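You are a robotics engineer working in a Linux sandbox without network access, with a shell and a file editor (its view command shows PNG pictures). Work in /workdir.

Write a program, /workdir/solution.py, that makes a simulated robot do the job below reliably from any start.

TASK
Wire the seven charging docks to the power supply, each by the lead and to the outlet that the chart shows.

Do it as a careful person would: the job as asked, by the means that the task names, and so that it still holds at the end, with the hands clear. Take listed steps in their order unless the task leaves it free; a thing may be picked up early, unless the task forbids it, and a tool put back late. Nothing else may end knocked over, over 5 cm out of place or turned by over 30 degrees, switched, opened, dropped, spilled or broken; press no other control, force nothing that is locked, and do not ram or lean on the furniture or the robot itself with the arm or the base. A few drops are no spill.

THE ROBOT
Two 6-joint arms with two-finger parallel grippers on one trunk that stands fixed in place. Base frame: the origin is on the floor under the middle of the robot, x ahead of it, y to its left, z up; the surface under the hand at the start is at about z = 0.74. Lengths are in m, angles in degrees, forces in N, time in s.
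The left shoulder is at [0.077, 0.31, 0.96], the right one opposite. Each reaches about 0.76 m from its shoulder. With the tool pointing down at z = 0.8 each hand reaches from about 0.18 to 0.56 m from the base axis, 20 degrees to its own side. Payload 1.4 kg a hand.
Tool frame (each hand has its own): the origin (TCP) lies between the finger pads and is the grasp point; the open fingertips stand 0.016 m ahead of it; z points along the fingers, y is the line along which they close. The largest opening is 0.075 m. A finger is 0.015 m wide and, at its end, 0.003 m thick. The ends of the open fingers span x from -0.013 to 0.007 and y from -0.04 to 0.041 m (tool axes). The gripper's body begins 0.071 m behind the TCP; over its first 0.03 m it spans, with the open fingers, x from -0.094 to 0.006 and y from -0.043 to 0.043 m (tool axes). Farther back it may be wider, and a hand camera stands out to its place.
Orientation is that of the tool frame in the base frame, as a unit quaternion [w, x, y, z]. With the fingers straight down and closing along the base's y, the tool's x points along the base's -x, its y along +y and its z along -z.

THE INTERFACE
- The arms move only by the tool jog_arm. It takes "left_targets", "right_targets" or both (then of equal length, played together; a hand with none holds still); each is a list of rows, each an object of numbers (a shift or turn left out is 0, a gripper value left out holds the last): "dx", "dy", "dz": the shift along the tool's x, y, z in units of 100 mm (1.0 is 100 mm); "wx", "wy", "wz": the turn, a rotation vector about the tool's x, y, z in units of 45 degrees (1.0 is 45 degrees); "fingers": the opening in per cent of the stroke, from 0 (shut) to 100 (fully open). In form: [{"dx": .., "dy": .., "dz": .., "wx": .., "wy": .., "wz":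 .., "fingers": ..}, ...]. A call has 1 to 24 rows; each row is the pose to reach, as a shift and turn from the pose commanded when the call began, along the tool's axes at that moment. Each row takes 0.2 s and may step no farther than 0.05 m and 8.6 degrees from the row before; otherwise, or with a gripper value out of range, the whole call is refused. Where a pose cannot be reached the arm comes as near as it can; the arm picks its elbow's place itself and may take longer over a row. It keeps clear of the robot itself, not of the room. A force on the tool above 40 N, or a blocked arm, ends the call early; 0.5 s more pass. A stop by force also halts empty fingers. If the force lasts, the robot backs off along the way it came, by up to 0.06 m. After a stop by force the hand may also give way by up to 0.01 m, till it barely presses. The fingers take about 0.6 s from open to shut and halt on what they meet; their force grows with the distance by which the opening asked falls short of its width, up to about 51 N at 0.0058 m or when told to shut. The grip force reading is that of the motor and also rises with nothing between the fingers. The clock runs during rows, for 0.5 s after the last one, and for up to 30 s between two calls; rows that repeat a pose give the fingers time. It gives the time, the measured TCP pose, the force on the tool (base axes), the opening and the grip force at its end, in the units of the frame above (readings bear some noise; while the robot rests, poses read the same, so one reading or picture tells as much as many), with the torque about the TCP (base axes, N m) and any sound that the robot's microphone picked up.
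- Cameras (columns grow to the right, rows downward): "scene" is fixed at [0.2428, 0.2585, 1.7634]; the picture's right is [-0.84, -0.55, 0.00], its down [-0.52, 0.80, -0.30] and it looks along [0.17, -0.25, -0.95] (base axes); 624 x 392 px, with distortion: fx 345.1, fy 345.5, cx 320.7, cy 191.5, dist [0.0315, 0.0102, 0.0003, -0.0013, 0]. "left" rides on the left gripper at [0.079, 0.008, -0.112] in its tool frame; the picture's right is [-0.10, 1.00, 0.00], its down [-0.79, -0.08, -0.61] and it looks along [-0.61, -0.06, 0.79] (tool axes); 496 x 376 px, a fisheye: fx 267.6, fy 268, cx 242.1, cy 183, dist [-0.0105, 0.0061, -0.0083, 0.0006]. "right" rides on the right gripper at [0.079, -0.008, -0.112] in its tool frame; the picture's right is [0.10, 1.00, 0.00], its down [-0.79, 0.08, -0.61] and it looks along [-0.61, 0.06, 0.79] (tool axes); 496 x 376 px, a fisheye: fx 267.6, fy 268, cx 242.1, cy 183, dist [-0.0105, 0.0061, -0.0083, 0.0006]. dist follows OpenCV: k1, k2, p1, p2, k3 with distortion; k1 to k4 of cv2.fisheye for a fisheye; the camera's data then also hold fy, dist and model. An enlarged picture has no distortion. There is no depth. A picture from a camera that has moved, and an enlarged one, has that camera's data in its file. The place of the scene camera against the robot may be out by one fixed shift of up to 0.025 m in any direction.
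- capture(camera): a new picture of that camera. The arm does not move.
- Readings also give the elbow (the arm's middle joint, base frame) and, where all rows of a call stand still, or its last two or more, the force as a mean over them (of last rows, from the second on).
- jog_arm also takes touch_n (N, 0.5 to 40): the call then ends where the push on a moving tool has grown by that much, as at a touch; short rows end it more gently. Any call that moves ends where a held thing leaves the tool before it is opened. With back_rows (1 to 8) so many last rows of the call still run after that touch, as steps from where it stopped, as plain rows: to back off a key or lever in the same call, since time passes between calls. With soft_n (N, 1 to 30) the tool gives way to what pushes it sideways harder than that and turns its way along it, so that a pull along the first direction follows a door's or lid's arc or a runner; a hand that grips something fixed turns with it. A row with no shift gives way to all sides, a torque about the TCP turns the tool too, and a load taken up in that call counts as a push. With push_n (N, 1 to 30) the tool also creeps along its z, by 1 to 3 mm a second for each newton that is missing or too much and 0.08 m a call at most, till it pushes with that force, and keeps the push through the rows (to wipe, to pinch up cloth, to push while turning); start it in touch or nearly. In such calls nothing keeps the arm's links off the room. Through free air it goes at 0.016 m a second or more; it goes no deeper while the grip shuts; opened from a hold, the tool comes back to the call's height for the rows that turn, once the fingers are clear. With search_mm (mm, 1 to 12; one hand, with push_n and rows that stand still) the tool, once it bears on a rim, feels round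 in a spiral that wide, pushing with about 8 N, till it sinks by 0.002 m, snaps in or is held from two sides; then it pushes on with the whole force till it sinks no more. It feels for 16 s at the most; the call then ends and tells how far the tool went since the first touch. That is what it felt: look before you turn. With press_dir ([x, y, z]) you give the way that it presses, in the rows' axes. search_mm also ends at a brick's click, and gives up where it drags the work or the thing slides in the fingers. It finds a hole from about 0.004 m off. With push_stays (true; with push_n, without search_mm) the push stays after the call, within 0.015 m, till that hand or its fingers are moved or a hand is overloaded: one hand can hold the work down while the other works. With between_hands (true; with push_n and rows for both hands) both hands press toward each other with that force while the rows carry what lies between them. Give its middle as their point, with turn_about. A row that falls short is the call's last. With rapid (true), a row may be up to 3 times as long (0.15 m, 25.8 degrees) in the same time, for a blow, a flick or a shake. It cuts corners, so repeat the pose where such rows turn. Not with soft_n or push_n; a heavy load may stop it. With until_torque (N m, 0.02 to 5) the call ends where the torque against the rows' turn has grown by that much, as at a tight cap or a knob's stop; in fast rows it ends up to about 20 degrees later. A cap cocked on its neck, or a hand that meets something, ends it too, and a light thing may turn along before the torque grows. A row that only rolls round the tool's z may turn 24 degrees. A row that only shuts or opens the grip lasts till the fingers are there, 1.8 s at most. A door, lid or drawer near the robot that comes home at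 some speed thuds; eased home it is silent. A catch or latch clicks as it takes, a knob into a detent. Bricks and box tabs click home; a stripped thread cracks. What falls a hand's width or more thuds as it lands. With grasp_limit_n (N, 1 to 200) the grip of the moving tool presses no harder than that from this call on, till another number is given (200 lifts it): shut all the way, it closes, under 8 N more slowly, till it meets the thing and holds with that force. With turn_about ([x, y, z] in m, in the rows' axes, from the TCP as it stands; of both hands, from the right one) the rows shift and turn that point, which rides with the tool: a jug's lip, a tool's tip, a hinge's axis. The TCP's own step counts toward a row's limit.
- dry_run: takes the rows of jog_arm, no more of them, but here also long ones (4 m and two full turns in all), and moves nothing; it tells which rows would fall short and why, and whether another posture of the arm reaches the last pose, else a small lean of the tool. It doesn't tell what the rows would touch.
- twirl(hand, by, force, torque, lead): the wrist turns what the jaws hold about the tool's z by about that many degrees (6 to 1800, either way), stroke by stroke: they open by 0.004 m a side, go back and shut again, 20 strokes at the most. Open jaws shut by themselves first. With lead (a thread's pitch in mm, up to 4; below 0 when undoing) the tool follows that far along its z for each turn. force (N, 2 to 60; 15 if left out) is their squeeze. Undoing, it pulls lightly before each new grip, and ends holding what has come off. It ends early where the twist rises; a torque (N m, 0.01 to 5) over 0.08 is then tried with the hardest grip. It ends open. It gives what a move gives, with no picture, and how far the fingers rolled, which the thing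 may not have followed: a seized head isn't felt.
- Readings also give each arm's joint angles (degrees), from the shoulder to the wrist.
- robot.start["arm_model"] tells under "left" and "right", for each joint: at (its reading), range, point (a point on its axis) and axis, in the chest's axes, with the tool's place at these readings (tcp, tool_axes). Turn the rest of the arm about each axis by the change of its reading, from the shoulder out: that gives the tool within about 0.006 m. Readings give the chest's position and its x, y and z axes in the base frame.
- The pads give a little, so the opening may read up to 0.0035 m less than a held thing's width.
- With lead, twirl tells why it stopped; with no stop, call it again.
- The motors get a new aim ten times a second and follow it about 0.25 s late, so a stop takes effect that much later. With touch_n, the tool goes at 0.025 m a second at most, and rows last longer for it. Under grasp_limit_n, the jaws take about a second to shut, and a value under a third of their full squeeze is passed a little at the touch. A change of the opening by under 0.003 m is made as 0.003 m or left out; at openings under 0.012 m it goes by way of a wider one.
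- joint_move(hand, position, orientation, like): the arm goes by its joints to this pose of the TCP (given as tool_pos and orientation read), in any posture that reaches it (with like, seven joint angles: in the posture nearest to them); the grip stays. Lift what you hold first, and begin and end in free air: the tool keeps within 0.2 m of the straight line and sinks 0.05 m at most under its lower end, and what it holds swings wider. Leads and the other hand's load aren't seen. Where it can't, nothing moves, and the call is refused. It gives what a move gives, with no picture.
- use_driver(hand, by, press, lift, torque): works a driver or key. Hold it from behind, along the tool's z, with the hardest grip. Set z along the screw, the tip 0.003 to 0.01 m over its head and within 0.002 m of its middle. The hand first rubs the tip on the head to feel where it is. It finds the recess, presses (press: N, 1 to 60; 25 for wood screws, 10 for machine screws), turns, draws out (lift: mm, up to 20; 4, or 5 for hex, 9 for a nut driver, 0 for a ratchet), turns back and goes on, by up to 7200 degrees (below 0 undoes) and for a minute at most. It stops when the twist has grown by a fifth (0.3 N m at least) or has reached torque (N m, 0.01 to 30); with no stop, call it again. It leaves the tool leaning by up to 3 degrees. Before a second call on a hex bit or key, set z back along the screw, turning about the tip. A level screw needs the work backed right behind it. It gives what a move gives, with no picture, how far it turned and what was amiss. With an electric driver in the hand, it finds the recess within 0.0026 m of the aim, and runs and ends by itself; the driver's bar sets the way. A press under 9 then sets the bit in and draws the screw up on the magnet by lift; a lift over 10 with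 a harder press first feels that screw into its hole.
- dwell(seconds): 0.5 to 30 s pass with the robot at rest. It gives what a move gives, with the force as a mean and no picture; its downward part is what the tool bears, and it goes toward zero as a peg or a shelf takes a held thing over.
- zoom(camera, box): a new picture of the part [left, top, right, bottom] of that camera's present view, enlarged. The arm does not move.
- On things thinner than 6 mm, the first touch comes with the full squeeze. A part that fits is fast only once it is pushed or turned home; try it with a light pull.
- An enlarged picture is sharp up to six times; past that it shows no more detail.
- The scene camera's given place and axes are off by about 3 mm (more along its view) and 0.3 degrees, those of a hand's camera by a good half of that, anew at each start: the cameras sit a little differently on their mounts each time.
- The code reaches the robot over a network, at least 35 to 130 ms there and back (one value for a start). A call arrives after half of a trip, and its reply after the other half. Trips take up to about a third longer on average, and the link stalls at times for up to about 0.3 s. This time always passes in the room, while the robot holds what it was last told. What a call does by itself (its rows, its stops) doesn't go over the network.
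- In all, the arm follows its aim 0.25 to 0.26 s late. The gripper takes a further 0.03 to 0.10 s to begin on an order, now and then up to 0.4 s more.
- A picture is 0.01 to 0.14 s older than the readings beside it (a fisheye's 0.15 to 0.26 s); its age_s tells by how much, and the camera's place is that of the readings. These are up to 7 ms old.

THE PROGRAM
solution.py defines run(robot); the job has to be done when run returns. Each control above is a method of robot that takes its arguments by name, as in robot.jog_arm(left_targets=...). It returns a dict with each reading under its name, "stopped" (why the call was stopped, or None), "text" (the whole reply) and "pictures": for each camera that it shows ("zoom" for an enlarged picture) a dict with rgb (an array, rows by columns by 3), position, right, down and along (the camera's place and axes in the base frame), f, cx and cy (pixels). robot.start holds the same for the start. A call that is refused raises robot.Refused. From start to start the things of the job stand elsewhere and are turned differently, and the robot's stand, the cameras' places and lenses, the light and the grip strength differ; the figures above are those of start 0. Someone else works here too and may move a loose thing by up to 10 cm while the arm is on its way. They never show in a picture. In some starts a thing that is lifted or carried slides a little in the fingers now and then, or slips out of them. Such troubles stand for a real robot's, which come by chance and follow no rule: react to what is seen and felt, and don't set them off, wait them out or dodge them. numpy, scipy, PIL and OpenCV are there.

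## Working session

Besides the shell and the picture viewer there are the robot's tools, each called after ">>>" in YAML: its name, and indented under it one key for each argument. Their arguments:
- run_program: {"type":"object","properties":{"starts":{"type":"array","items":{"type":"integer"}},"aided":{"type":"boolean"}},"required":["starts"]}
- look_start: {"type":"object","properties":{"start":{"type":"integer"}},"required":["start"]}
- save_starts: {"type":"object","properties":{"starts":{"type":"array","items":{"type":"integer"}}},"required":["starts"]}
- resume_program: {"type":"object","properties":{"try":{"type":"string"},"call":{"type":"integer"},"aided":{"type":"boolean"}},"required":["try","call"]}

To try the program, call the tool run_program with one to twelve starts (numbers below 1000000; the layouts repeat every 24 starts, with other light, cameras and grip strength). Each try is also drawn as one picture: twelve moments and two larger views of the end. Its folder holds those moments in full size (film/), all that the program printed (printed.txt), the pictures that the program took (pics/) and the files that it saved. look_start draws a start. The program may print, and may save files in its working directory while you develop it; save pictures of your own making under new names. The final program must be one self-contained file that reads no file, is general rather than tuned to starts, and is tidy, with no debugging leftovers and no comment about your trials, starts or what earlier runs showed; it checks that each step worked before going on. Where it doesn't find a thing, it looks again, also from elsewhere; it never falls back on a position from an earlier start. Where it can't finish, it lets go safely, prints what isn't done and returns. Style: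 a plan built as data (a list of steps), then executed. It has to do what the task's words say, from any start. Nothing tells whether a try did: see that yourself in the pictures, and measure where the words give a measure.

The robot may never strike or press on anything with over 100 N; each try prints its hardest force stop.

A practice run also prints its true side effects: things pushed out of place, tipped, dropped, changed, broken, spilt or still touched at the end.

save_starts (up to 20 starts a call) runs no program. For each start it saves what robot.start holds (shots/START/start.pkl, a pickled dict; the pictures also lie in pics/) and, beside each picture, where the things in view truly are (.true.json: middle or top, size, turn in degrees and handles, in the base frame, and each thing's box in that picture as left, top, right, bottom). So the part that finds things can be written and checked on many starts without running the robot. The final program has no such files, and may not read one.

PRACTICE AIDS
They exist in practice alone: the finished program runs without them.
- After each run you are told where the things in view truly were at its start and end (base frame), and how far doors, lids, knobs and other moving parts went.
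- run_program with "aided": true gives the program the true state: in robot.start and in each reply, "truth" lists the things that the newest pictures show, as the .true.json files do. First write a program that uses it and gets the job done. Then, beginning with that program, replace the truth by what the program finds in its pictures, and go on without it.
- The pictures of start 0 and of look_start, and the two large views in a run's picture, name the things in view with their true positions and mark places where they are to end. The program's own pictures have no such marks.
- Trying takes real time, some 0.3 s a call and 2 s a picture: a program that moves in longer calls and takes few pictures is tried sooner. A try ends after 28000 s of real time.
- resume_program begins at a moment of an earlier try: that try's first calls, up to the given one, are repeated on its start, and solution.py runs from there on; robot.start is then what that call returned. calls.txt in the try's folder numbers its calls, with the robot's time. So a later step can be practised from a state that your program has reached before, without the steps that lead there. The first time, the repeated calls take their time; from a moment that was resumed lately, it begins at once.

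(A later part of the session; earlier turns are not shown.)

View /workdir/v/a.png

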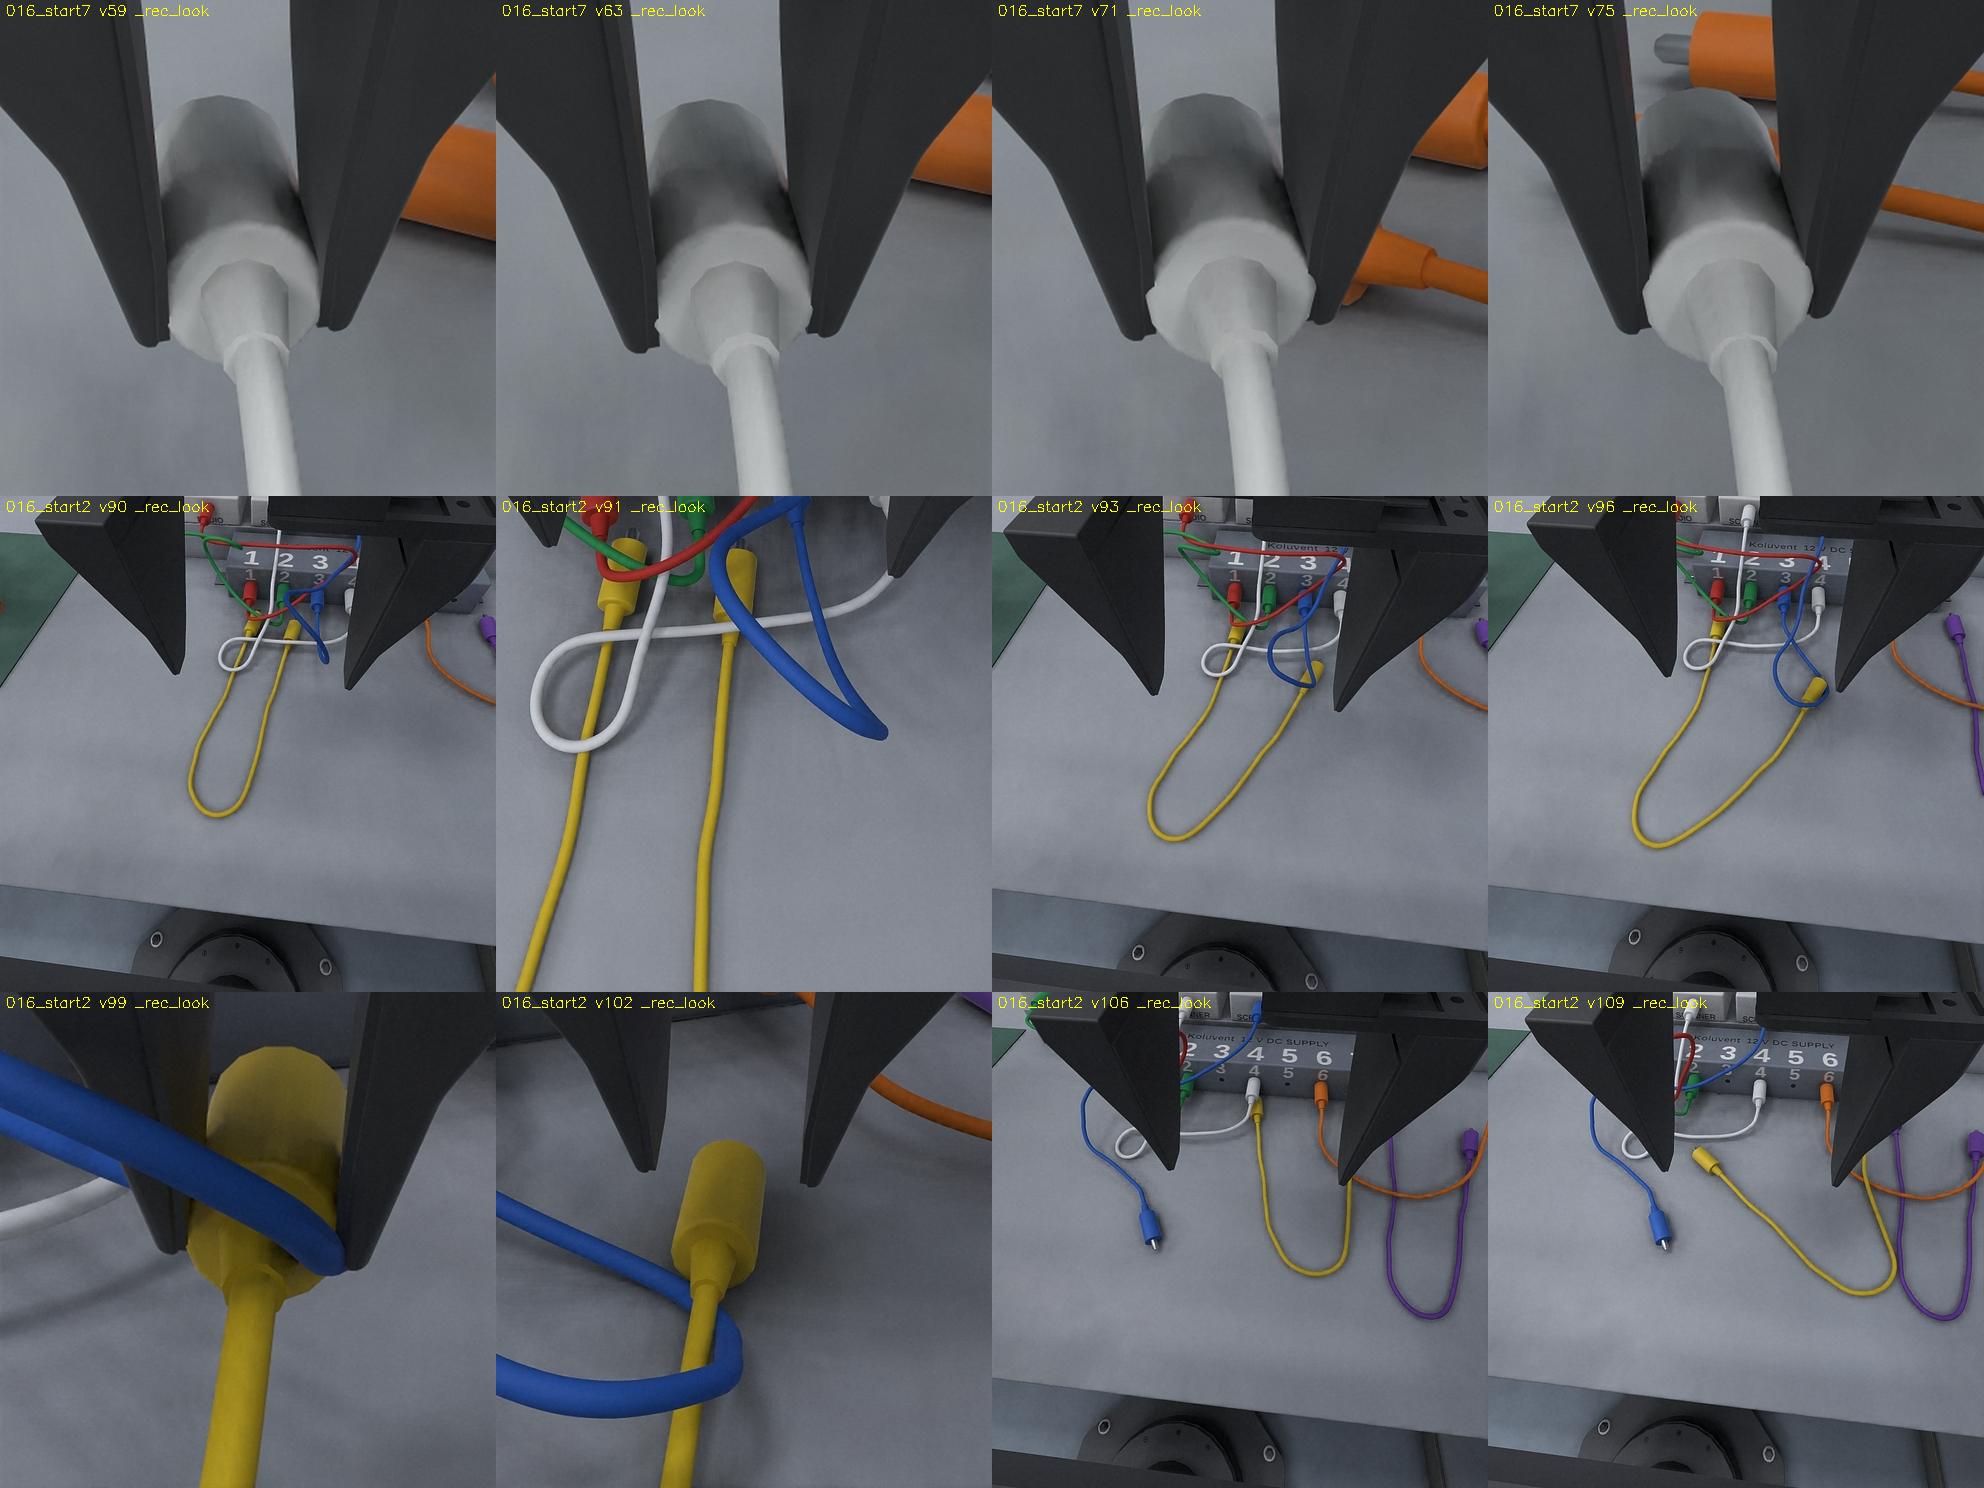

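```bash
cd /workdir; wc -l src/*.py; cat src/a_base.py src/b_station.py
```

```text
  152 src/a_base.py
  122 src/b_station.py
  246 src/c_plugs.py
  292 src/d_arm.py
   69 src/e_cell.py
  272 src/f_hand.py
  348 src/g_job.py
 1501 total
"""Wire seven charging docks to the power supply as the chart shows.

All geometry is in the station frame: its origin is the mouth of outlet 4, x points into the
sockets, y to the left and z up. The hand cameras place themselves in that frame by the sockets
and the print round them, so the errors of the arm's own readings drop out.
"""
import collections
import contextlib
import itertools

import cv2
import numpy as np
from scipy import ndimage
from scipy.optimize import least_squares
from scipy.spatial.transform import Rotation

MM = 0.001
DEG = np.pi / 180
UP = np.array([0, 0, 1.0])

# The docks from left to right, and the chart: outlet, lead, dock.
DOCKS = ("torch", "radio", "scanner", "scrubber", "mister", "battery", "pager")
CHART = ((1, "red", "radio"), (2, "green", "torch"), (3, "blue", "scrubber"),
         (4, "white", "scanner"), (5, "purple", "battery"), (6, "orange", "pager"),
         (7, "yellow", "mister"))

# Sizes of the station.
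TABLE = -25 * MM
DOCK_FACE, DOCK_LEVEL = 75 * MM, 55 * MM
SOCKETS = {f"outlet {k + 1}": np.array([0, (3 - k) * 40 * MM, 0]) for k in range(7)}
SOCKETS.update({f"{name} dock": np.array([DOCK_FACE, (3 - k) * 90 * MM, DOCK_LEVEL])
                for k, name in enumerate(DOCKS)})
HOLES = np.array(list(SOCKETS.values()))


def on_station(spots, margin=0.0):
    """Whether spots of the table lie under or behind the supply or the docks' riser."""
    x, y = spots[..., 0] + margin, np.abs(spots[..., 1]) - margin
    return ((x > 0) & (y < 150 * MM)) | (x > 70 * MM)


class Trouble(Exception):
    """A step did not work out; the text says why."""


# ---------------------------------------------------------------------------------- geometry

def pose(rotation=np.eye(3), position=(0, 0, 0)):
    T = np.eye(4)
    T[:3, :3], T[:3, 3] = rotation, position
    return T


def turn(vector):
    return cv2.Rodrigues(np.asarray(vector, float))[0]


def turn_vector(rotation):
    return Rotation.from_matrix(rotation).as_rotvec()


def squared_up(matrix):
    u, _, v = np.linalg.svd(matrix)
    return u @ v


def unit(vector):
    return vector / np.linalg.norm(vector, axis=-1, keepdims=True)


def apply(T, points):
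    return np.asarray(points) @ T[:3, :3].T + T[:3, 3]


def nudged(T, step):
    """T shifted by step[:3] and turned about its own origin by step[3:], in outer axes."""
    return pose(turn(step[3:]) @ T[:3, :3], T[:3, 3] + step[:3])


def shifted(T, shift):
    return pose(T[:3, :3], T[:3, 3] + shift)


def difference(A, B):
    """The step that nudges B to A."""
    return np.r_[A[:3, 3] - B[:3, 3], turn_vector(A[:3, :3] @ B[:3, :3].T)]


def stages(A, B, stride):
    """Poses on the straight way from A to B, at most a stride apart; the last one is B."""
    gap = difference(B, A)
    count = int(np.linalg.norm(gap[:3]) / stride) + 1
    return [nudged(A, gap * (k + 1) / count) for k in range(count)]


def distance(A, B):
    return np.linalg.norm(A[:3, 3] - B[:3, 3])


def tool_pose(position, tilt, heading=0.0):
    """The tool with its fingers leaning by tilt from straight down toward the heading."""
    return pose(turn([0, 0, heading]) @ turn([0, -tilt, 0]) @ np.diag([-1.0, 1.0, -1.0]), position)


def camera_pose(picture):
    axes = np.array([picture["right"], picture["down"], picture["along"]], float).T
    return pose(squared_up(axes), picture["position"])


class View:
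    """An enlarged picture and the pose of its camera."""

    def __init__(self, picture, camera):
        self.rgb = picture["rgb"].astype(np.float32)
        self.grey = np.log(self.rgb.mean(axis=2) + 4)
        self.focal = float(picture["f"])
        self.centre = np.array([picture["cx"], picture["cy"]], float)
        self.camera = camera

    def local(self, points):
        return (np.asarray(points) - self.camera[:3, 3]) @ self.camera[:3, :3]

    def project(self, points):
        local = self.local(points)
        return local[..., :2] / np.maximum(local[..., 2:], 1e-3) * self.focal + self.centre

    def rays(self, pixels):
        flat = (np.asarray(pixels) - self.centre) / self.focal
        return np.concatenate([flat, np.ones_like(flat[..., :1])], axis=-1) @ self.camera[:3, :3].T

    def on_plane(self, pixels, axis, level):
        rays, eye = self.rays(pixels), self.camera[:3, 3]
        return eye + rays * (level - eye[axis]) / rays[..., axis:axis + 1]

    def inside(self, pixels, margin=0):
        size = np.array(self.grey.shape[::-1]) - 1
        return np.all((pixels >= margin) & (pixels <= size - margin), axis=-1)


def sample(image, pixels):
    """The image's values at pixels of any shape [..., 2]."""
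    grid = np.asarray(pixels, np.float32)
    flat = grid.reshape(-1, grid.shape[-2], 2)
    values = cv2.remap(image, flat, None, cv2.INTER_LINEAR, borderMode=cv2.BORDER_REPLICATE)
    return values.reshape(grid.shape[:-1] + image.shape[2:])


def peak_offset(before, at, after):
    """Where a parabola through three values round a peak has its top."""
    return np.clip(0.5 * (before - after) / np.minimum(before - 2 * at + after, -1e-9), -1, 1)


# ------------------------------------------------------------------------ seeing the station

def find_holes(view):
    """The middles of the dark round spots in a picture, in pixels."""
    grey = cv2.GaussianBlur(view.grey, (0, 0), 0.7)
    radii = view.focal * 3 * MM / np.geomspace(0.45, 0.12, 7)
    layers = []
    for radius in radii:
        soft = cv2.GaussianBlur(grey, (0, 0), radius / np.sqrt(2))
        xx, yy, xy = (cv2.Sobel(soft, cv2.CV_32F, *order) for order in ((2, 0), (0, 2), (1, 1)))
        layers.append(radius ** 2 / 16 * (xx + yy - np.sqrt((xx - yy) ** 2 + 4 * xy ** 2)))
    layers = np.array(layers)
    peaks = (layers == ndimage.maximum_filter(layers, size=(3, 5, 5))) & (layers > 0.04)
    angles = np.linspace(0, 2 * np.pi, 24, endpoint=False)
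    fan = np.c_[np.cos(angles), np.sin(angles)][:, None] * np.linspace(0, 1.8, 19)[:, None]
    holes = []
    for layer, row, column in zip(*np.nonzero(peaks)):
        middle, radius = np.array([column, row], float), radii[layer]
        if not view.inside(middle, 1.8 * radius):
            continue
        for _ in range(4):
            profile = sample(grey, middle + radius * fan)
            floor, rim = profile[:, :3].mean(), profile[:, 10:].max(axis=1)
            dark = np.clip(((floor + np.median(rim)) / 2 - profile) / 0.05 + 0.5, 0, 1)
            reach = np.minimum.accumulate(dark, axis=1).sum(axis=1) / 10
            middle = middle + 2 * radius * (reach[:, None] * fan[:, 10]).mean(axis=0)
        waves = np.abs(np.fft.rfft(reach)) / max(reach.sum(), 1e-6)
        if rim.min() - floor > 0.15 and waves[2] < 0.2 and np.linalg.norm(waves[3:]) < 0.04:
            if all(np.hypot(*(other - middle)) > 3 for other in holes):
                holes.append(middle)
    return np.array(holes).reshape(-1, 2)


def find_socket(view, middle, reach=6 * MM):
    """The pixel of a socket that is expected near a point, even if half hidden; else None."""
    grain = 0.15 * MM
    steps = np.arange(-reach - 4 * MM, reach + 4 * MM, grain)
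    face = middle + np.stack(np.broadcast_arrays(0, steps, steps[:, None]), axis=-1)
    patch = cv2.GaussianBlur(sample(view.grey, view.project(face)), (0, 0), 1.5)
    slopes = [cv2.Sobel(patch, cv2.CV_32F, *order) / 8 for order in ((1, 0), (0, 1))]
    size = np.hypot(*slopes)
    count, votes = len(steps), 0
    for angle in np.arange(0, 360, 7.5) * DEG:
        outward = np.array([np.cos(angle), np.sin(angle)])
        radial = np.maximum(slopes[0] * outward[0] + slopes[1] * outward[1], 0)
        vote = (radial / (size + 1e-6)) ** 6 * size / (size + 0.04)
        shift = np.c_[np.eye(2), -outward * 3 * MM / grain]
        votes = votes + cv2.warpAffine(vote.astype(np.float32), shift, (count, count)) / 48
    votes[np.hypot(steps, steps[:, None]) > reach] = 0
    row, column = np.unravel_index(votes.argmax(), votes.shape)
    if votes.max() < 0.3:
        return None
    top = np.maximum(votes[row - 4:row + 5, column - 4:column + 5] - 0.8 * votes.max(), 0)
    return view.project(np.tensordot(top / top.sum(), face[row - 4:row + 5, column - 4:column + 5]))


def fit_camera(view, points, pixels, prior, slack, noise=0.3):
    """Moves the view's camera till points fall on their pixels, within slack of the prior.

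    Returns each point's remaining error in pixels and the information matrix of the fit.
    """
    stiffness = np.diag(1 / np.square(slack))
    for lap in range(8):
        local, axes = view.local(points), view.camera[:3, :3]
        error = pixels - view.project(points)
        slope = np.zeros((len(points), 2, 3))
        slope[:, 0, 0] = slope[:, 1, 1] = 1
        slope[:, :, 2] = -local[:, :2] / local[:, 2:]
        slope = slope @ axes.T * (view.focal / local[:, 2, None, None])
        lever = (points - view.camera[:3, 3])[:, None]
        slope = np.concatenate([-slope, np.cross(slope, lever)], axis=2)
        size = np.linalg.norm(error, axis=1)
        weight = 1 / noise ** 2 / (1 + (size / max(2 * noise, 1.5 * np.median(size))) ** 4)
        seen = np.einsum("n,nij,nik->jk", weight, slope, slope)
        pull = np.einsum("n,nij,ni->j", weight, slope, error)
        pull += stiffness @ difference(prior, view.camera)
        view.camera = nudged(view.camera, np.linalg.solve(seen + stiffness, pull))
    return np.linalg.norm(pixels - view.project(points), axis=1), seen


def pair_up(view, holes, tolerance):
    """The sockets that a hole lies near in the picture, and those holes."""
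    if len(holes) == 0:
        return np.zeros(0, int), holes
    gaps = np.linalg.norm(view.project(HOLES)[:, None] - holes, axis=2)
    near = gaps.min(axis=1) < tolerance
    return np.flatnonzero(near), holes[gaps.argmin(axis=1)[near]]


def recognise_station(view):
    """Places a view by the pattern of the sockets, knowing only roughly how it is turned."""
    holes, prior = find_holes(view), view.camera
    slack = np.r_[[1.0] * 3, [5 * DEG] * 3]
    rays = view.rays(holes)
    flat = rays / rays[:, :1]
    options = []
    for a, b in np.ndindex(len(holes), len(holes)):
        step = flat[a] - flat[b]
        if step[1] < 0.1 or step[1] > 0.32 or abs(step[2]) > 0.3 * step[1]:
            continue
        for k in range(6):
            view.camera = pose(prior[:3, :3], HOLES[k] - flat[a] * 40 * MM / step[1])
            which, pixels = [k, k + 1], holes[[a, b]]
            for tolerance in (0.04, 0.02, 0.01, 0.003):
                fit_camera(view, HOLES[which], pixels, prior, slack)
                which, pixels = pair_up(view, holes, tolerance * view.focal)
                if len(which) < 3:
                    break
            else:
                if np.sum(which >= 7) >= 1 and np.sum(which < 7) >= 3:
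                    options.append((len(which), view.camera, which, pixels))
    view.camera = prior
    if not options:
        return None
    count, camera, which, pixels = max(options, key=lambda option: option[0])
    rivals = [n for n, other, _, _ in options if abs(other[1, 3] - camera[1, 3]) > 20 * MM]
    if count < max([6] + [n + 1 for n in rivals]):
        return None
    view.camera = camera
    return fit_camera(view, HOLES[which], pixels, prior, slack)
```

```bash
cd /workdir; cat src/c_plugs.py src/d_arm.py
```

```text
# -------------------------------------------------------------------------- seeing the plugs

# A plug's frame lies in the middle of its body, with x toward the barrel.
RADIUS, HALF = 7.5 * MM, 14.55 * MM
TIP = np.array([24 * MM, 0, 0])
CABLE = 2.3 * MM  # the radius of a cable
STRIDE = 5 * MM  # the step in which a cable is followed
HUES = {"red": 0, "orange": 23, "yellow": 50, "green": 138, "blue": 220, "purple": 275}
COLOURS = tuple(colour for _, colour, _ in CHART)


def plug_pose(x, y, z, heading, pitch=0.0):
    return pose(turn([0, 0, heading]) @ turn([0, -pitch, 0]), [x, y, z])


def heading_of(T):
    return np.arctan2(T[1, 0], T[0, 0])


def pitch_of(T):
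    return np.arcsin(np.clip(T[2, 0], -1, 1))


def table_brightness(view, light, plain):
    """How bright the bare table would be at each pixel."""
    step = 6
    rows, columns = np.mgrid[:light.shape[0]:step, :light.shape[1]:step]
    pixels = np.stack([columns, rows], axis=-1)
    spots = view.on_plane(pixels, 2, TABLE)
    bare = plain[::step, ::step] & (view.rays(pixels)[..., 2] < -0.1) & ~on_station(spots)
    values = light[::step, ::step]
    if bare.sum() < 50:
        return np.full_like(light, np.median(light))
    ground = np.full_like(values, np.percentile(values[bare], 65))
    for blur, low, high in ((14, 0.55, 1.35), (8, 0.75, 1.2), (6, 0.85, 1.12)):
        weight = (bare & (values > low * ground) & (values < high * ground)).astype(np.float32)
        total, count = (cv2.GaussianBlur(image, (0, 0), blur) for image in (values * weight, weight))
        ground = (total + 0.02 * ground) / (count + 0.02)
    return cv2.resize(ground, light.shape[::-1])


def colour_layers(view):
    """For each lead, an image that falls off at the lead's edge, and a mask of its colour."""
    if not hasattr(view, "layers"):
        rgb = cv2.GaussianBlur(view.rgb, (0, 0), 0.8)
        top = rgb.max(axis=2)
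        plain = (top - rgb.min(axis=2) < 0.3 * top) & (top > 60)
        cast = np.median(rgb[plain], axis=0) if plain.sum() > 500 else np.ones(3)
        rgb = (rgb * cast.mean() / cast).astype(np.float32)
        hue, saturation, value = cv2.split(cv2.cvtColor(rgb, cv2.COLOR_RGB2HSV))
        off = np.abs((hue - np.array(list(HUES.values()))[:, None, None] + 180) % 360 - 180)
        chroma = saturation * value
        vivid = (saturation > 0.3) & (chroma > 15)
        view.layers = {}
        for k, colour in enumerate(HUES):
            own = (off.argmin(axis=0) == k) & (off[k] < 35)
            softened = cv2.GaussianBlur(own.astype(np.float32), (0, 0), 0.7)
            view.layers[colour] = (chroma * np.minimum(1, 2 * softened), own & vivid)
        light = rgb.min(axis=2)
        ground = table_brightness(view, light, saturation < 0.2)
        view.layers["white"] = (light, (light > 1.14 * ground + 2) & (saturation < 0.2))
    return view.layers


def lead_masks(view, colour):
    """Where a lead shows in a picture, and where the other leads do."""
    layers = colour_layers(view)
    others = np.any([layers[other][1] for other in COLOURS if other != colour], axis=0)
    return layers[colour][1].astype(np.float32), others.astype(np.float32)


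def share_of(view, mask, frame, xs, ys, z=0):
    """The share of a level patch (in mm, in a plug's or cable's frame) that a mask covers."""
    patch = np.stack(np.broadcast_arrays(np.asarray(xs)[:, None], ys, z), axis=-1) * MM
    return sample(mask, view.project(apply(frame, patch))).mean()


def outline(view, plug):
    """Points on the outline of a plug's body, in the plug's frame, with their picture normals."""
    eye = apply(np.linalg.inv(plug), view.camera[:3, 3])
    facing = np.arctan2(eye[2], eye[1])
    spread = np.arccos(min(1.0, RADIUS / np.hypot(eye[1], eye[2])))
    points, tangents = [], []
    for angle in (facing - spread, facing + spread):
        for x in np.linspace(-HALF + 2 * MM, HALF - 2 * MM, 14):
            points.append([x, RADIUS * np.cos(angle), RADIUS * np.sin(angle)])
            tangents.append([1, 0, 0])
    for end in (-1, 1):
        far_rim = end * eye[0] > HALF
        middle, span = (facing + np.pi, np.pi - spread) if far_rim else (facing, spread)
        rim = RADIUS - 0.15 * MM
        for angle in middle + span * np.linspace(-0.85, 0.85, 16):
            points.append([end * (HALF - 0.5 * MM), rim * np.cos(angle), rim * np.sin(angle)])
            tangents.append([0, -np.sin(angle), np.cos(angle)])
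    points, tangents = np.array(points), np.array(tangents)
    pixels = view.project(apply(plug, points))
    along = unit(view.project(apply(plug, points + 0.1 * MM * tangents)) - pixels)
    normals = np.c_[along[:, 1], -along[:, 0]]
    outward = np.sum(normals * (pixels - view.project(plug[:3, 3])), axis=1)
    normals *= np.sign(outward)[:, None]

    # Where the strain relief leaves the body there is no edge to see.
    root, tail = view.project(apply(plug, [[-HALF, 0, 0], [-HALF - 25 * MM, 0, 0]]))
    share = np.clip((pixels - root) @ (tail - root) / np.sum((tail - root) ** 2), 0, 1)
    gap = np.linalg.norm(pixels - root - share[:, None] * (tail - root), axis=1)
    free = gap > 4.2 * MM * view.focal / view.local(plug[:3, 3])[2]
    return points[free], normals[free]


def fit_plug(view, colour, prior, slack, reach=4 * MM):
    """Fits a plug's outline to the picture's edges, within slack (plug axes) of the prior.

    Returns the pose and the share of the unhidden outline that lies on an edge.
    """
    layer, plug, slack = colour_layers(view)[colour][0], prior, np.asarray(slack)
    step, agreement, others = np.zeros(6), 0.0, lead_masks(view, colour)[1]

    def moved(step):
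        return prior @ pose(turn(step[3:]), step[:3])

    for window in reach * np.array([1, 0.7, 0.45, 0.3, 0.2]) + 0.4 * MM:
        points, normals = outline(view, plug)
        pixels, scale = view.project(apply(plug, points)), view.focal / view.local(plug[:3, 3])[2]
        if not (scale > 0 and view.inside(pixels, 2).mean() > 0.7):
            return prior, 0.0
        offsets = np.arange(-np.ceil(window * scale) - 2, np.ceil(window * scale) + 2.1, 0.5)
        profile = sample(layer, pixels[:, None] + normals[:, None] * offsets[:, None])
        fall = -ndimage.gaussian_filter1d(profile, max(1.5, 0.25 * MM * scale), axis=1, order=1)
        favoured = fall * np.exp(-0.5 * (offsets / (window * scale)) ** 2)
        each, at = np.arange(len(points)), 1 + favoured[:, 1:-1].argmax(axis=1)
        strength = fall[each, at]
        edge = offsets[at] + 0.5 * peak_offset(fall[each, at - 1], strength, fall[each, at + 1])
        trust = np.clip(strength / max(0.5 * np.percentile(strength, 75), 1.0), 0, 1)
        hidden = sample(others, pixels - normals * 1 * MM * scale) > 0.5
        trust *= view.inside(pixels, 2) & ~hidden
        found = pixels + normals * edge[:, None]

        def misses(step):
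            return np.sum((view.project(apply(moved(step), points)) - found) * normals, axis=1)

        noise = max(0.5, 0.15 * window * scale)
        for _ in range(4):
            miss = misses(step)
            slope = np.array([misses(step + 1e-5 * e) - miss for e in np.eye(6)]).T / 1e-5
            weight = trust ** 2 / noise ** 2 / (1 + (miss / noise) ** 2) / 4
            normal = slope.T @ (slope * weight[:, None]) + np.diag(slack ** -2.0)
            step = step - np.linalg.solve(normal, slope.T @ (weight * miss) + step / slack ** 2)
        plug = moved(step)
        on_edge = (np.abs(misses(step)) < max(1.0, 0.4 * MM * scale)) & (trust > 0.4)
        agreement = on_edge.mean() / max(1 - 0.8 * hidden.mean(), 0.6)
    return plug, agreement


def likeness(view, masks, middles, heading):
    """How well a lying plug at each of these places explains a lead's mask: about 1 at best."""
    own, others = masks
    axis, middles = np.array([np.cos(heading), np.sin(heading), 0]), middles[:, None]
    sight = unit(middles - view.camera[:3, 3])
    across = np.cross(axis, sight)
    overhang = RADIUS * np.abs(sight @ axis) / np.linalg.norm(across, axis=-1)

    def shares(xs, ys, beyond=0):
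        x, y = (grid.ravel() * MM for grid in np.meshgrid(xs, ys))
        pixels = view.project(middles + axis * (x + beyond * overhang)[..., None] + unit(across) * y[:, None])
        return sample(own, pixels).mean(axis=1), sample(others, pixels).mean(axis=1)

    body, over_body = shares([-12, -8, -4, 0, 4, 8, 12], [-5, 0, 5])
    tail, over_tail = shares([-17, -20, -23, -27], [0], -1)
    flanks = shares([-10, -3, 3, 10], [-10, 10])[0]
    nose = shares([17, 21], [-3, 0, 3], 1)[0]
    shoulders = shares([-18, -22], [-6.5, 6.5], -1)[0]
    return (0.8 * (body + 0.7 * np.minimum(over_body, body)) + 0.2 * (tail + 0.6 * over_tail)
            - 0.6 * flanks - 0.4 * nose - 0.3 * shoulders)


def overlaps(plug, places):
    """Whether these places are too near a plug to be the middle of another one."""
    along, aside, _ = np.abs(apply(np.linalg.inv(plug), places)).T
    return (along < 27 * MM) & (aside < 11.5 * MM)


def find_plugs(view, colour, area):
    """The plugs of one colour that lie in an area (x0, x1, y0, y1), also under other leads.

    Returns (merit, pose) for each, the surest first; the merit is about 2 at best.
    """
    xs, ys = np.arange(area[0], area[1], MM), np.arange(area[2], area[3], MM)
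    ground = np.stack(np.broadcast_arrays(xs[:, None], ys, TABLE + RADIUS), axis=-1)
    pixels, masks = view.project(ground), lead_masks(view, colour)
    own, others = ((sample(mask, pixels) > 0.5) & view.inside(pixels) & ~on_station(ground) for mask in masks)
    bridged = ndimage.binary_closing(own, iterations=5) & ndimage.binary_dilation(others)
    depth = ndimage.distance_transform_edt(own | bridged)
    thick = ndimage.binary_dilation((depth > 3.9) & (ndimage.maximum_filter(depth, size=21) < 17), iterations=2)
    places, headings = ground[::2, ::2][thick[::2, ::2]], np.arange(0, 360, 10) * DEG
    if len(places) == 0:
        return []
    scores = np.array([likeness(view, masks, places, heading) for heading in headings])
    slack = np.r_[10 * MM, 10 * MM, 2.5 * MM, 1e-6, 6 * DEG, 20 * DEG]
    plugs = []
    for _ in range(8):
        way, place = np.unravel_index(scores.argmax(), scores.shape)
        if scores.max() < 0.45:
            break
        plug, agreement = fit_plug(view, colour, plug_pose(*places[place], headings[way]), slack, 3 * MM)
        merit = scores.max() + agreement
        scores[:, np.linalg.norm(places - places[place], axis=1) < 6 * MM] = 0
        if (agreement > 0.45 and merit > 1.12 and share_of(view, masks[0], plug, range(-12, 13), range(-5, 6)) > 0.4
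                and not any(overlaps(other, plug[:3, 3]) for _, other in plugs)):
            plugs.append((merit, plug))
            scores[:, overlaps(plug, places)] = 0
    return sorted(plugs, key=lambda found: -found[0])


def trace_cable(view, colour, plug, length):
    """Follows a plug's cable back over the table, as long as it shows or lies under other leads.

    Returns a frame every STRIDE, with its x toward the plug.
    """
    own, others = lead_masks(view, colour)
    bends = np.array([0, -7, 7, -16, 16, -28, 28]) * DEG
    start = apply(plug, [-HALF - STRIDE, 0, 0])
    paths, scores, gaps = np.array([[np.r_[start, heading_of(plug)]]]), np.zeros(1), np.zeros(1)
    for level in np.maximum(start[2] - 1 * MM * np.arange(length / STRIDE), TABLE + CABLE):
        headings = (paths[:, -1, 3, None] + bends).ravel()
        axes = np.c_[np.cos(headings), np.sin(headings), 0 * headings]
        points = np.repeat(paths[:, -1, :3], len(bends), axis=0) - STRIDE * axes
        points[:, 2] = level
        pixels = view.project(points[:, None] + np.cross(UP, axes)[:, None] * np.linspace(-2, 2, 5)[:, None] * MM)
        seen, hidden = (sample(mask, pixels).mean(axis=1) * view.inside(pixels[:, 2]) for mask in (own, others))
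        gaps = (np.repeat(gaps, len(bends)) + np.where(hidden > 0.4, 1, 3)) * (seen < 0.4)
        scores = (scores[:, None] - 1.5 * bends ** 2).ravel() + seen + 0.5 * hidden
        order = np.array([k for k in np.argsort(-scores) if gaps[k] < 9], int)
        if len(order) == 0:
            break
        steps = np.c_[points, headings]
        keep = order[np.sort(np.unique(np.round(steps[order] / [MM, MM, 1, 10 * DEG]), axis=0, return_index=True)[1])[:60]]
        paths = np.concatenate([paths[keep // len(bends)], steps[keep, None]], axis=1)
        scores, gaps = scores[keep], gaps[keep]
    return [plug_pose(*step) for step in np.c_[paths[0, :, :3], ndimage.uniform_filter1d(paths[0, :, 3], 4)]]


def is_overlaid(view, colour, plugs):
    """Whether another lead lies across the cable of these plugs."""
    others = lead_masks(view, colour)[1]
    return any(share_of(view, others, frame, [-2, 0, 2], [0]) > 0.5
               for plug in plugs for frame in trace_cable(view, colour, plug, 190 * MM))
# ----------------------------------------------------------------------------------- the arms

JOINTS = [0, 1, 3, 4, 5, 6]  # the readings hold a third joint that does not exist
STIFFNESS = np.array([80, 80, 80, 10, 10, 10])  # of the joints, in N m per radian
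SHOULDER_AND_ELBOW, WRIST = [0, 1, 2], [3, 4]
POSTURE = np.array([0, 35, 100, 25, 90, 0]) * DEG  # joint angles in the middle of the work
STROKE = 75 * MM
STAND = (0.17, 0.9)  # front and top of the robot's own stand, with a margin, in the base frame


def hand_points():
    """Points on the outside of the nearly shut fingers, the gripper's body and the camera."""
    slices = np.array(((16, -6, 6, 14), (5, -15, 6, 16), (-10, -28, 6, 19), (-30, -45, 6, 28),
                       (-55, -66, 6, 40), (-71, -94, 6, 45), (-101, -94, 6, 50)))
    slices = np.vstack([slices, (slices[1:] + slices[:-1]) / 2, (-88, 60, 95, 30), (-125, 60, 110, 30)])
    return np.array([(x, side * half, z) for z, front, back, half in slices
                     for x in np.linspace(front, back, 4) for side in np.linspace(-1, 1, 5)]) * MM


HAND = hand_points()


class Arm:
    """One arm with its camera. It moves to true poses in the station frame.

    The true pose is base @ chain(joints + offsets), with the base, the joints' offsets and the
    camera's mount learned from every picture that shows the station.
    """

    def __init__(self, robot, name):
        self.robot, self.name = robot, name
        self.side = 1 if name == "left" else -1
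        start = robot.start
        model = start["arm_model"][name]
        chest = pose(squared_up(np.array(start["chest axes"]).T), start["chest position"])
        self.zero = np.array(model["at"])[JOINTS] * DEG
        self.limits = np.array(model["range"])[JOINTS].T * DEG
        self.pivots = apply(chest, np.array(model["point"])[JOINTS])
        self.axes = unit(np.array(model["axis"])[JOINTS] @ chest[:3, :3].T)
        self.home = chest @ pose(squared_up(np.array(model["tool_axes"]).T), model["tcp"])
        self.errors = np.zeros(18)
        self.sightings = []
        self.friction = np.array([0.42, 1.15, 1.0, 0.92, 0.62, 0.55]) * DEG
        self.bias = np.zeros(6)  # how far the command leads a joint in the middle of its friction
        self.strain = 0.0  # how far a load has bent the wrist in the last move
        self.command = None  # the commanded pose, where it is known
        self.partner = self
        self.sounds = ""
        self.read(start)
        self.lens = start["pictures"][name]
        self.mount = np.linalg.inv(self.chain(self.joints)[0]) @ camera_pose(self.lens)

    # Kinematics.

    def chain(self, joints):
        """The tool's pose in the base frame at these joint angles, and its Jacobian."""
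        T, axes, pivots = np.eye(4), [], []
        for axis, pivot, angle in zip(self.axes, self.pivots, joints - self.zero):
            axes.append(T[:3, :3] @ axis)
            pivots.append(apply(T, pivot))
            R = turn(axis * angle)
            T = T @ pose(R, pivot - R @ pivot)
        T = T @ self.home
        return T, np.vstack([np.cross(axes, T[:3, 3] - np.array(pivots)).T, np.transpose(axes)])

    def solve(self, T, joints):
        """The joint angles for a pose in the base frame, and whether they reach it."""
        for _ in range(30):
            reached, jacobian = self.chain(joints)
            error = difference(T, reached)
            if np.abs(error).max() < 1e-5:
                return joints, True
            step = np.linalg.solve(jacobian.T @ jacobian + 1e-5 * np.eye(6), jacobian.T @ error)
            joints = np.clip(joints + step * min(1, 0.5 / np.abs(step).max()), *self.limits)
        return joints, False

    def true_poses(self, joints, errors):
        """The true poses of the tool and of the camera."""
        tool = pose(turn(errors[3:6]), errors[:3]) @ self.chain(joints + errors[6:12])[0]
        return tool, tool @ pose(turn(errors[15:]), errors[12:15]) @ self.mount

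    @property
    def base(self):
        return pose(turn(self.errors[3:6]), self.errors[:3])

    @property
    def tool(self):
        return self.true_poses(self.joints, self.errors)[0]

    @property
    def camera(self):
        return self.true_poses(self.joints, self.errors)[1]

    def joints_for(self, T, near=POSTURE):
        """The joint angles for a true pose, and whether they reach it."""
        offsets = self.errors[6:12]
        joints, reached = self.solve(np.linalg.inv(self.base) @ T, near + offsets)
        return (joints - offsets, reached) if reached or near is POSTURE else self.joints_for(T)

    def slope(self, joints, point):
        """How a point of the tool moves in the station frame with each joint."""
        T, jacobian = self.chain(joints + self.errors[6:12])
        return self.base[:3, :3] @ (jacobian[:3] + np.cross(jacobian[3:].T, T[:3, :3] @ point).T)

    def reaches(self, T, elbow=45 * DEG):
        """Whether a true pose leaves the elbow this bent, and room to the limits and the robot."""
        joints, reached = self.joints_for(T)
        low, high = self.limits + np.array([[3, 72, 3, 3, 3, 3], [-3, -3, -14, -2, -3, -3]]) * DEG
        x, _, z = apply(self.chain(joints)[0], HAND).T
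        return bool(reached and joints[2] > elbow and np.all((low < joints) & (joints < high))
                    and np.all((x > STAND[0]) | (z > STAND[1])))

    # Readings and calibration.

    def read(self, reply):
        w, x, y, z = reply[f"{self.name}_orientation"]
        T = pose(Rotation.from_quat([x, y, z, w]).as_matrix(), reply[f"{self.name}_tool_pos"])
        self.angles = reply[f"{self.name}_joint angles"]
        self.joints = self.solve(T, np.array(self.angles)[JOINTS] * DEG)[0]
        self.width = reply[f"{self.name}_width"]
        self.sounds += str(reply.get("heard", ""))

    def learn(self, camera, information):
        """Takes in one more true camera pose, measured at the present joint angles."""
        floor = np.diag(np.r_[[0.4 * MM] * 3, [0.13 * DEG] * 3] ** 2)
        spread = np.linalg.inv(information + np.diag([1e2] * 3 + [1e1] * 3)) + floor
        self.sightings.append((self.joints, camera, np.linalg.cholesky(np.linalg.inv(spread)).T))
        scale = np.r_[[1.0] * 3, 1 * DEG, 1 * DEG, 20 * DEG, 0.2 * DEG, [0.8 * DEG] * 2,
                      [3 * DEG] * 3, [1.5 * MM] * 3, [0.2 * DEG] * 3]

        def misfit(errors):
            return np.array([weight @ difference(seen, self.true_poses(joints, errors)[1])
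                             for joints, seen, weight in self.sightings])

        for _ in range(3 if len(self.sightings) < 4 else 1):
            miss = misfit(self.errors)
            slope = np.array([(misfit(self.errors + 1e-6 * e) - miss).ravel() for e in np.eye(18)]).T / 1e-6
            size = np.linalg.norm(miss, axis=1)
            weight = np.repeat(1 / (1 + (size / (8 + 2 * np.median(size))) ** 2), 6)
            if len(self.sightings) < 8:
                weight[:] = 1
            normal = slope.T @ (slope * weight[:, None]) + np.diag(scale ** -2)
            pull = slope.T @ (weight * miss.ravel()) + self.errors / scale ** 2
            self.errors = self.errors - np.linalg.solve(normal, pull)

    def look(self, points=None, box=None):
        """An enlarged picture round these points of the station frame, or of this box."""
        if box is None:
            local = apply(np.linalg.inv(self.camera), points)
            radial = np.maximum(np.hypot(local[:, 0], local[:, 1]), 1e-9)
            bent = np.arctan2(radial, local[:, 2]) / radial * self.lens["f"]
            pixels = local[:, :2] * bent[:, None] + (self.lens["cx"], self.lens["cy"])
            size = np.array(self.lens["rgb"].shape[1::-1])
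            low, high = (np.clip(corner, 0, size) for corner in (pixels.min(axis=0), pixels.max(axis=0)))
            half = np.maximum((high - low) / 2, 40)
            middle = np.clip((low + high) / 2, half, size - half)
            box = np.r_[middle - half, middle + half]
        picture = self.robot.zoom(camera=self.name, box=[int(round(side)) for side in box])["pictures"]["zoom"]
        self.joints = self.solve(camera_pose(picture) @ np.linalg.inv(self.mount), self.joints)[0]
        return View(picture, self.camera)

    # Motion.

    def settle(self):
        """Commands the pose that the arm is in. Returns whether the robot took that."""
        self.command = self.chain(self.joints)[0]
        x, y, z, w = Rotation.from_matrix(self.command[:3, :3]).as_quat().tolist()
        try:
            self.read(self.robot.joint_move(hand=self.name, position=self.command[:3, 3].tolist(),
                                            orientation=[w, x, y, z], like=list(self.angles)))
        except self.robot.Refused as refusal:
            say("settle refused", refusal)
            return False
        return True

    def jog(self, rows):
        """Plays rows. Returns whether they ran to the end; a stop resets both arms' commands."""
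        reply = self.robot.jog_arm(**{f"{self.name}_targets": rows})
        self.read(reply)
        if reply["stopped"] or "out of reach" in reply["text"]:
            say("  stop:", reply["stopped"] or reply["text"][reply["text"].find("out of reach"):][:150])
            self.command = self.partner.command = None
            self.partner.read(reply)
            return False
        return True

    def send(self, commands, opening=None):
        """Plays commanded poses (base frame). Returns whether they ran to the end."""
        known = self.command is not None or self.settle()
        steps, last = [], self.command
        for T in commands:
            gap = difference(T, last)
            count = int(max(np.linalg.norm(gap[:3]) / 0.045, np.linalg.norm(gap[3:]) / (8 * DEG))) + 1
            steps += [nudged(last, gap * (k + 1) / count) for k in range(count)]
            last = T
        for first in range(0, len(steps), 24):
            rows = []
            for T in steps[first:first + 24]:
                local = np.linalg.inv(self.command) @ T
                values = np.r_[local[:3, 3] / 0.1, turn_vector(local[:3, :3]) / (45 * DEG)]
                rows.append(dict(zip(("dx", "dy", "dz", "wx", "wy", "wz"), values.tolist())))
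                if opening is not None:
                    rows[-1]["fingers"] = 100 * opening / STROKE
            self.command = T
            if not self.jog(rows):
                return False
        if not known:
            self.command = None
        return True

    def track(self, path, free=True, opening=None):
        """Follows a path of joint angles, leading each joint by the lag that its friction causes."""
        commands, last, way = [], self.joints, np.zeros(6)
        for joints in path:
            moving = np.abs(joints - last) > 0.04 * DEG
            way = np.where(moving, np.sign(joints - last), way)
            last = np.where(moving, joints, last)
            commands.append(self.chain(np.clip(joints + self.bias + way * self.friction, *self.limits))[0])
        if not self.send(commands, opening):
            return False
        short = (path[-1] - self.joints) * np.abs(way)
        self.strain = np.abs(self.bias + short)[WRIST].max()
        if free:
            self.bias = np.clip(self.bias + 0.6 * np.clip(short, -1.5 * DEG, 1.5 * DEG), -4 * DEG, 4 * DEG)
            self.friction = np.clip(self.friction + 0.1 * way * np.clip(short, -0.4 * DEG, 0.25 * DEG),
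                                    0.2 * DEG, 1.6 * DEG)
        return True

    def move(self, *targets, pace=30 * MM, **options):
        """Goes along straight lines through true poses, pace metres a row, and ends gently."""
        marks, lengths, last = [self.joints], [0.0], self.tool
        for target in targets:
            gap = difference(target, last)
            rows = max(np.linalg.norm(gap[:3]) / pace, np.linalg.norm(gap[3:]) / (6.5 * DEG))
            count = int(rows) + 2
            for k in range(count):
                joints, reached = self.joints_for(nudged(last, gap * (k + 1) / count), marks[-1])
                if reached:
                    swing = np.abs(joints - marks[-1]).max() / (8 * DEG)
                    lengths.append(lengths[-1] + max(rows / count, swing, 1e-6))
                    marks.append(joints)
            last = target
        if not reached:
            raise Trouble(f"the {self.name} arm does not reach there")
        steady = np.linspace(0, lengths[-1], int(lengths[-1]) + 2)[1:]
        stops = np.r_[steady[:-1], steady[-1] - np.array([0.5, 0.2, 0.05, 0]) * steady[0]]
        path = np.array([np.interp(stops, lengths, column) for column in np.transpose(marks)]).T
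        if not self.track(path, **options):
            raise Trouble(f"the {self.name} arm was stopped on its way")

    def joints_toward(self, point, goal, which, axes):
        """Joint angles that bring a point of the tool to goal along some axes, by some joints."""
        joints = self.joints.copy()
        for _ in range(3):
            error = goal - apply(self.true_poses(joints, self.errors)[0], point)
            joints[which] += np.linalg.lstsq(axes @ self.slope(joints, point)[:, which], axes @ error, rcond=None)[0]
        return joints

    def creep(self, point, goal, free=True):
        """Takes a point of the tool a short way to goal with the wrist held still."""
        step = self.joints_toward(point, goal, SHOULDER_AND_ELBOW, np.eye(3)) - self.joints
        step[np.abs(step) < 0.06 * DEG] = 0
        self.track([self.joints + step * share for share in (0.1, 0.35, 0.65, 0.9, 1)], free)

    def trim(self, point, goal, axes, tolerance=0.6 * MM):
        """Brings a point of the tool to goal along two axes by the wrist, which moves finely."""
        for _ in range(5):
            if np.abs(axes @ (goal - apply(self.tool, point))).max() < tolerance:
                break
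            step = np.clip(self.joints_toward(point, goal, WRIST, axes) - self.joints, -3 * DEG, 3 * DEG)
            step[np.abs(step) < 0.1 * DEG] = 0
            self.track([self.joints + step] * 2)

    def press(self, target, point, forces):
        """Holds a true pose while a point of the tool pushes along x with these forces in turn.

        Each joint is led by just the angle that its spring needs, so the tool does not tip.
        """
        joints = self.joints_for(target, self.joints)[0]
        lead = self.slope(joints, point)[0] / STIFFNESS
        self.send([self.chain(joints + self.bias + lead * force)[0] for force in forces])

    def relax(self):
        """Takes all push off the joints."""
        self.bias = np.clip(self.bias, -0.3 * DEG, 0.3 * DEG)
        if self.command is not None or not self.settle():
            self.send([self.chain(self.joints)[0]] * 2)

    def grip(self, opening):
        self.jog([{"fingers": 100 * opening / STROKE}] * 2)
```

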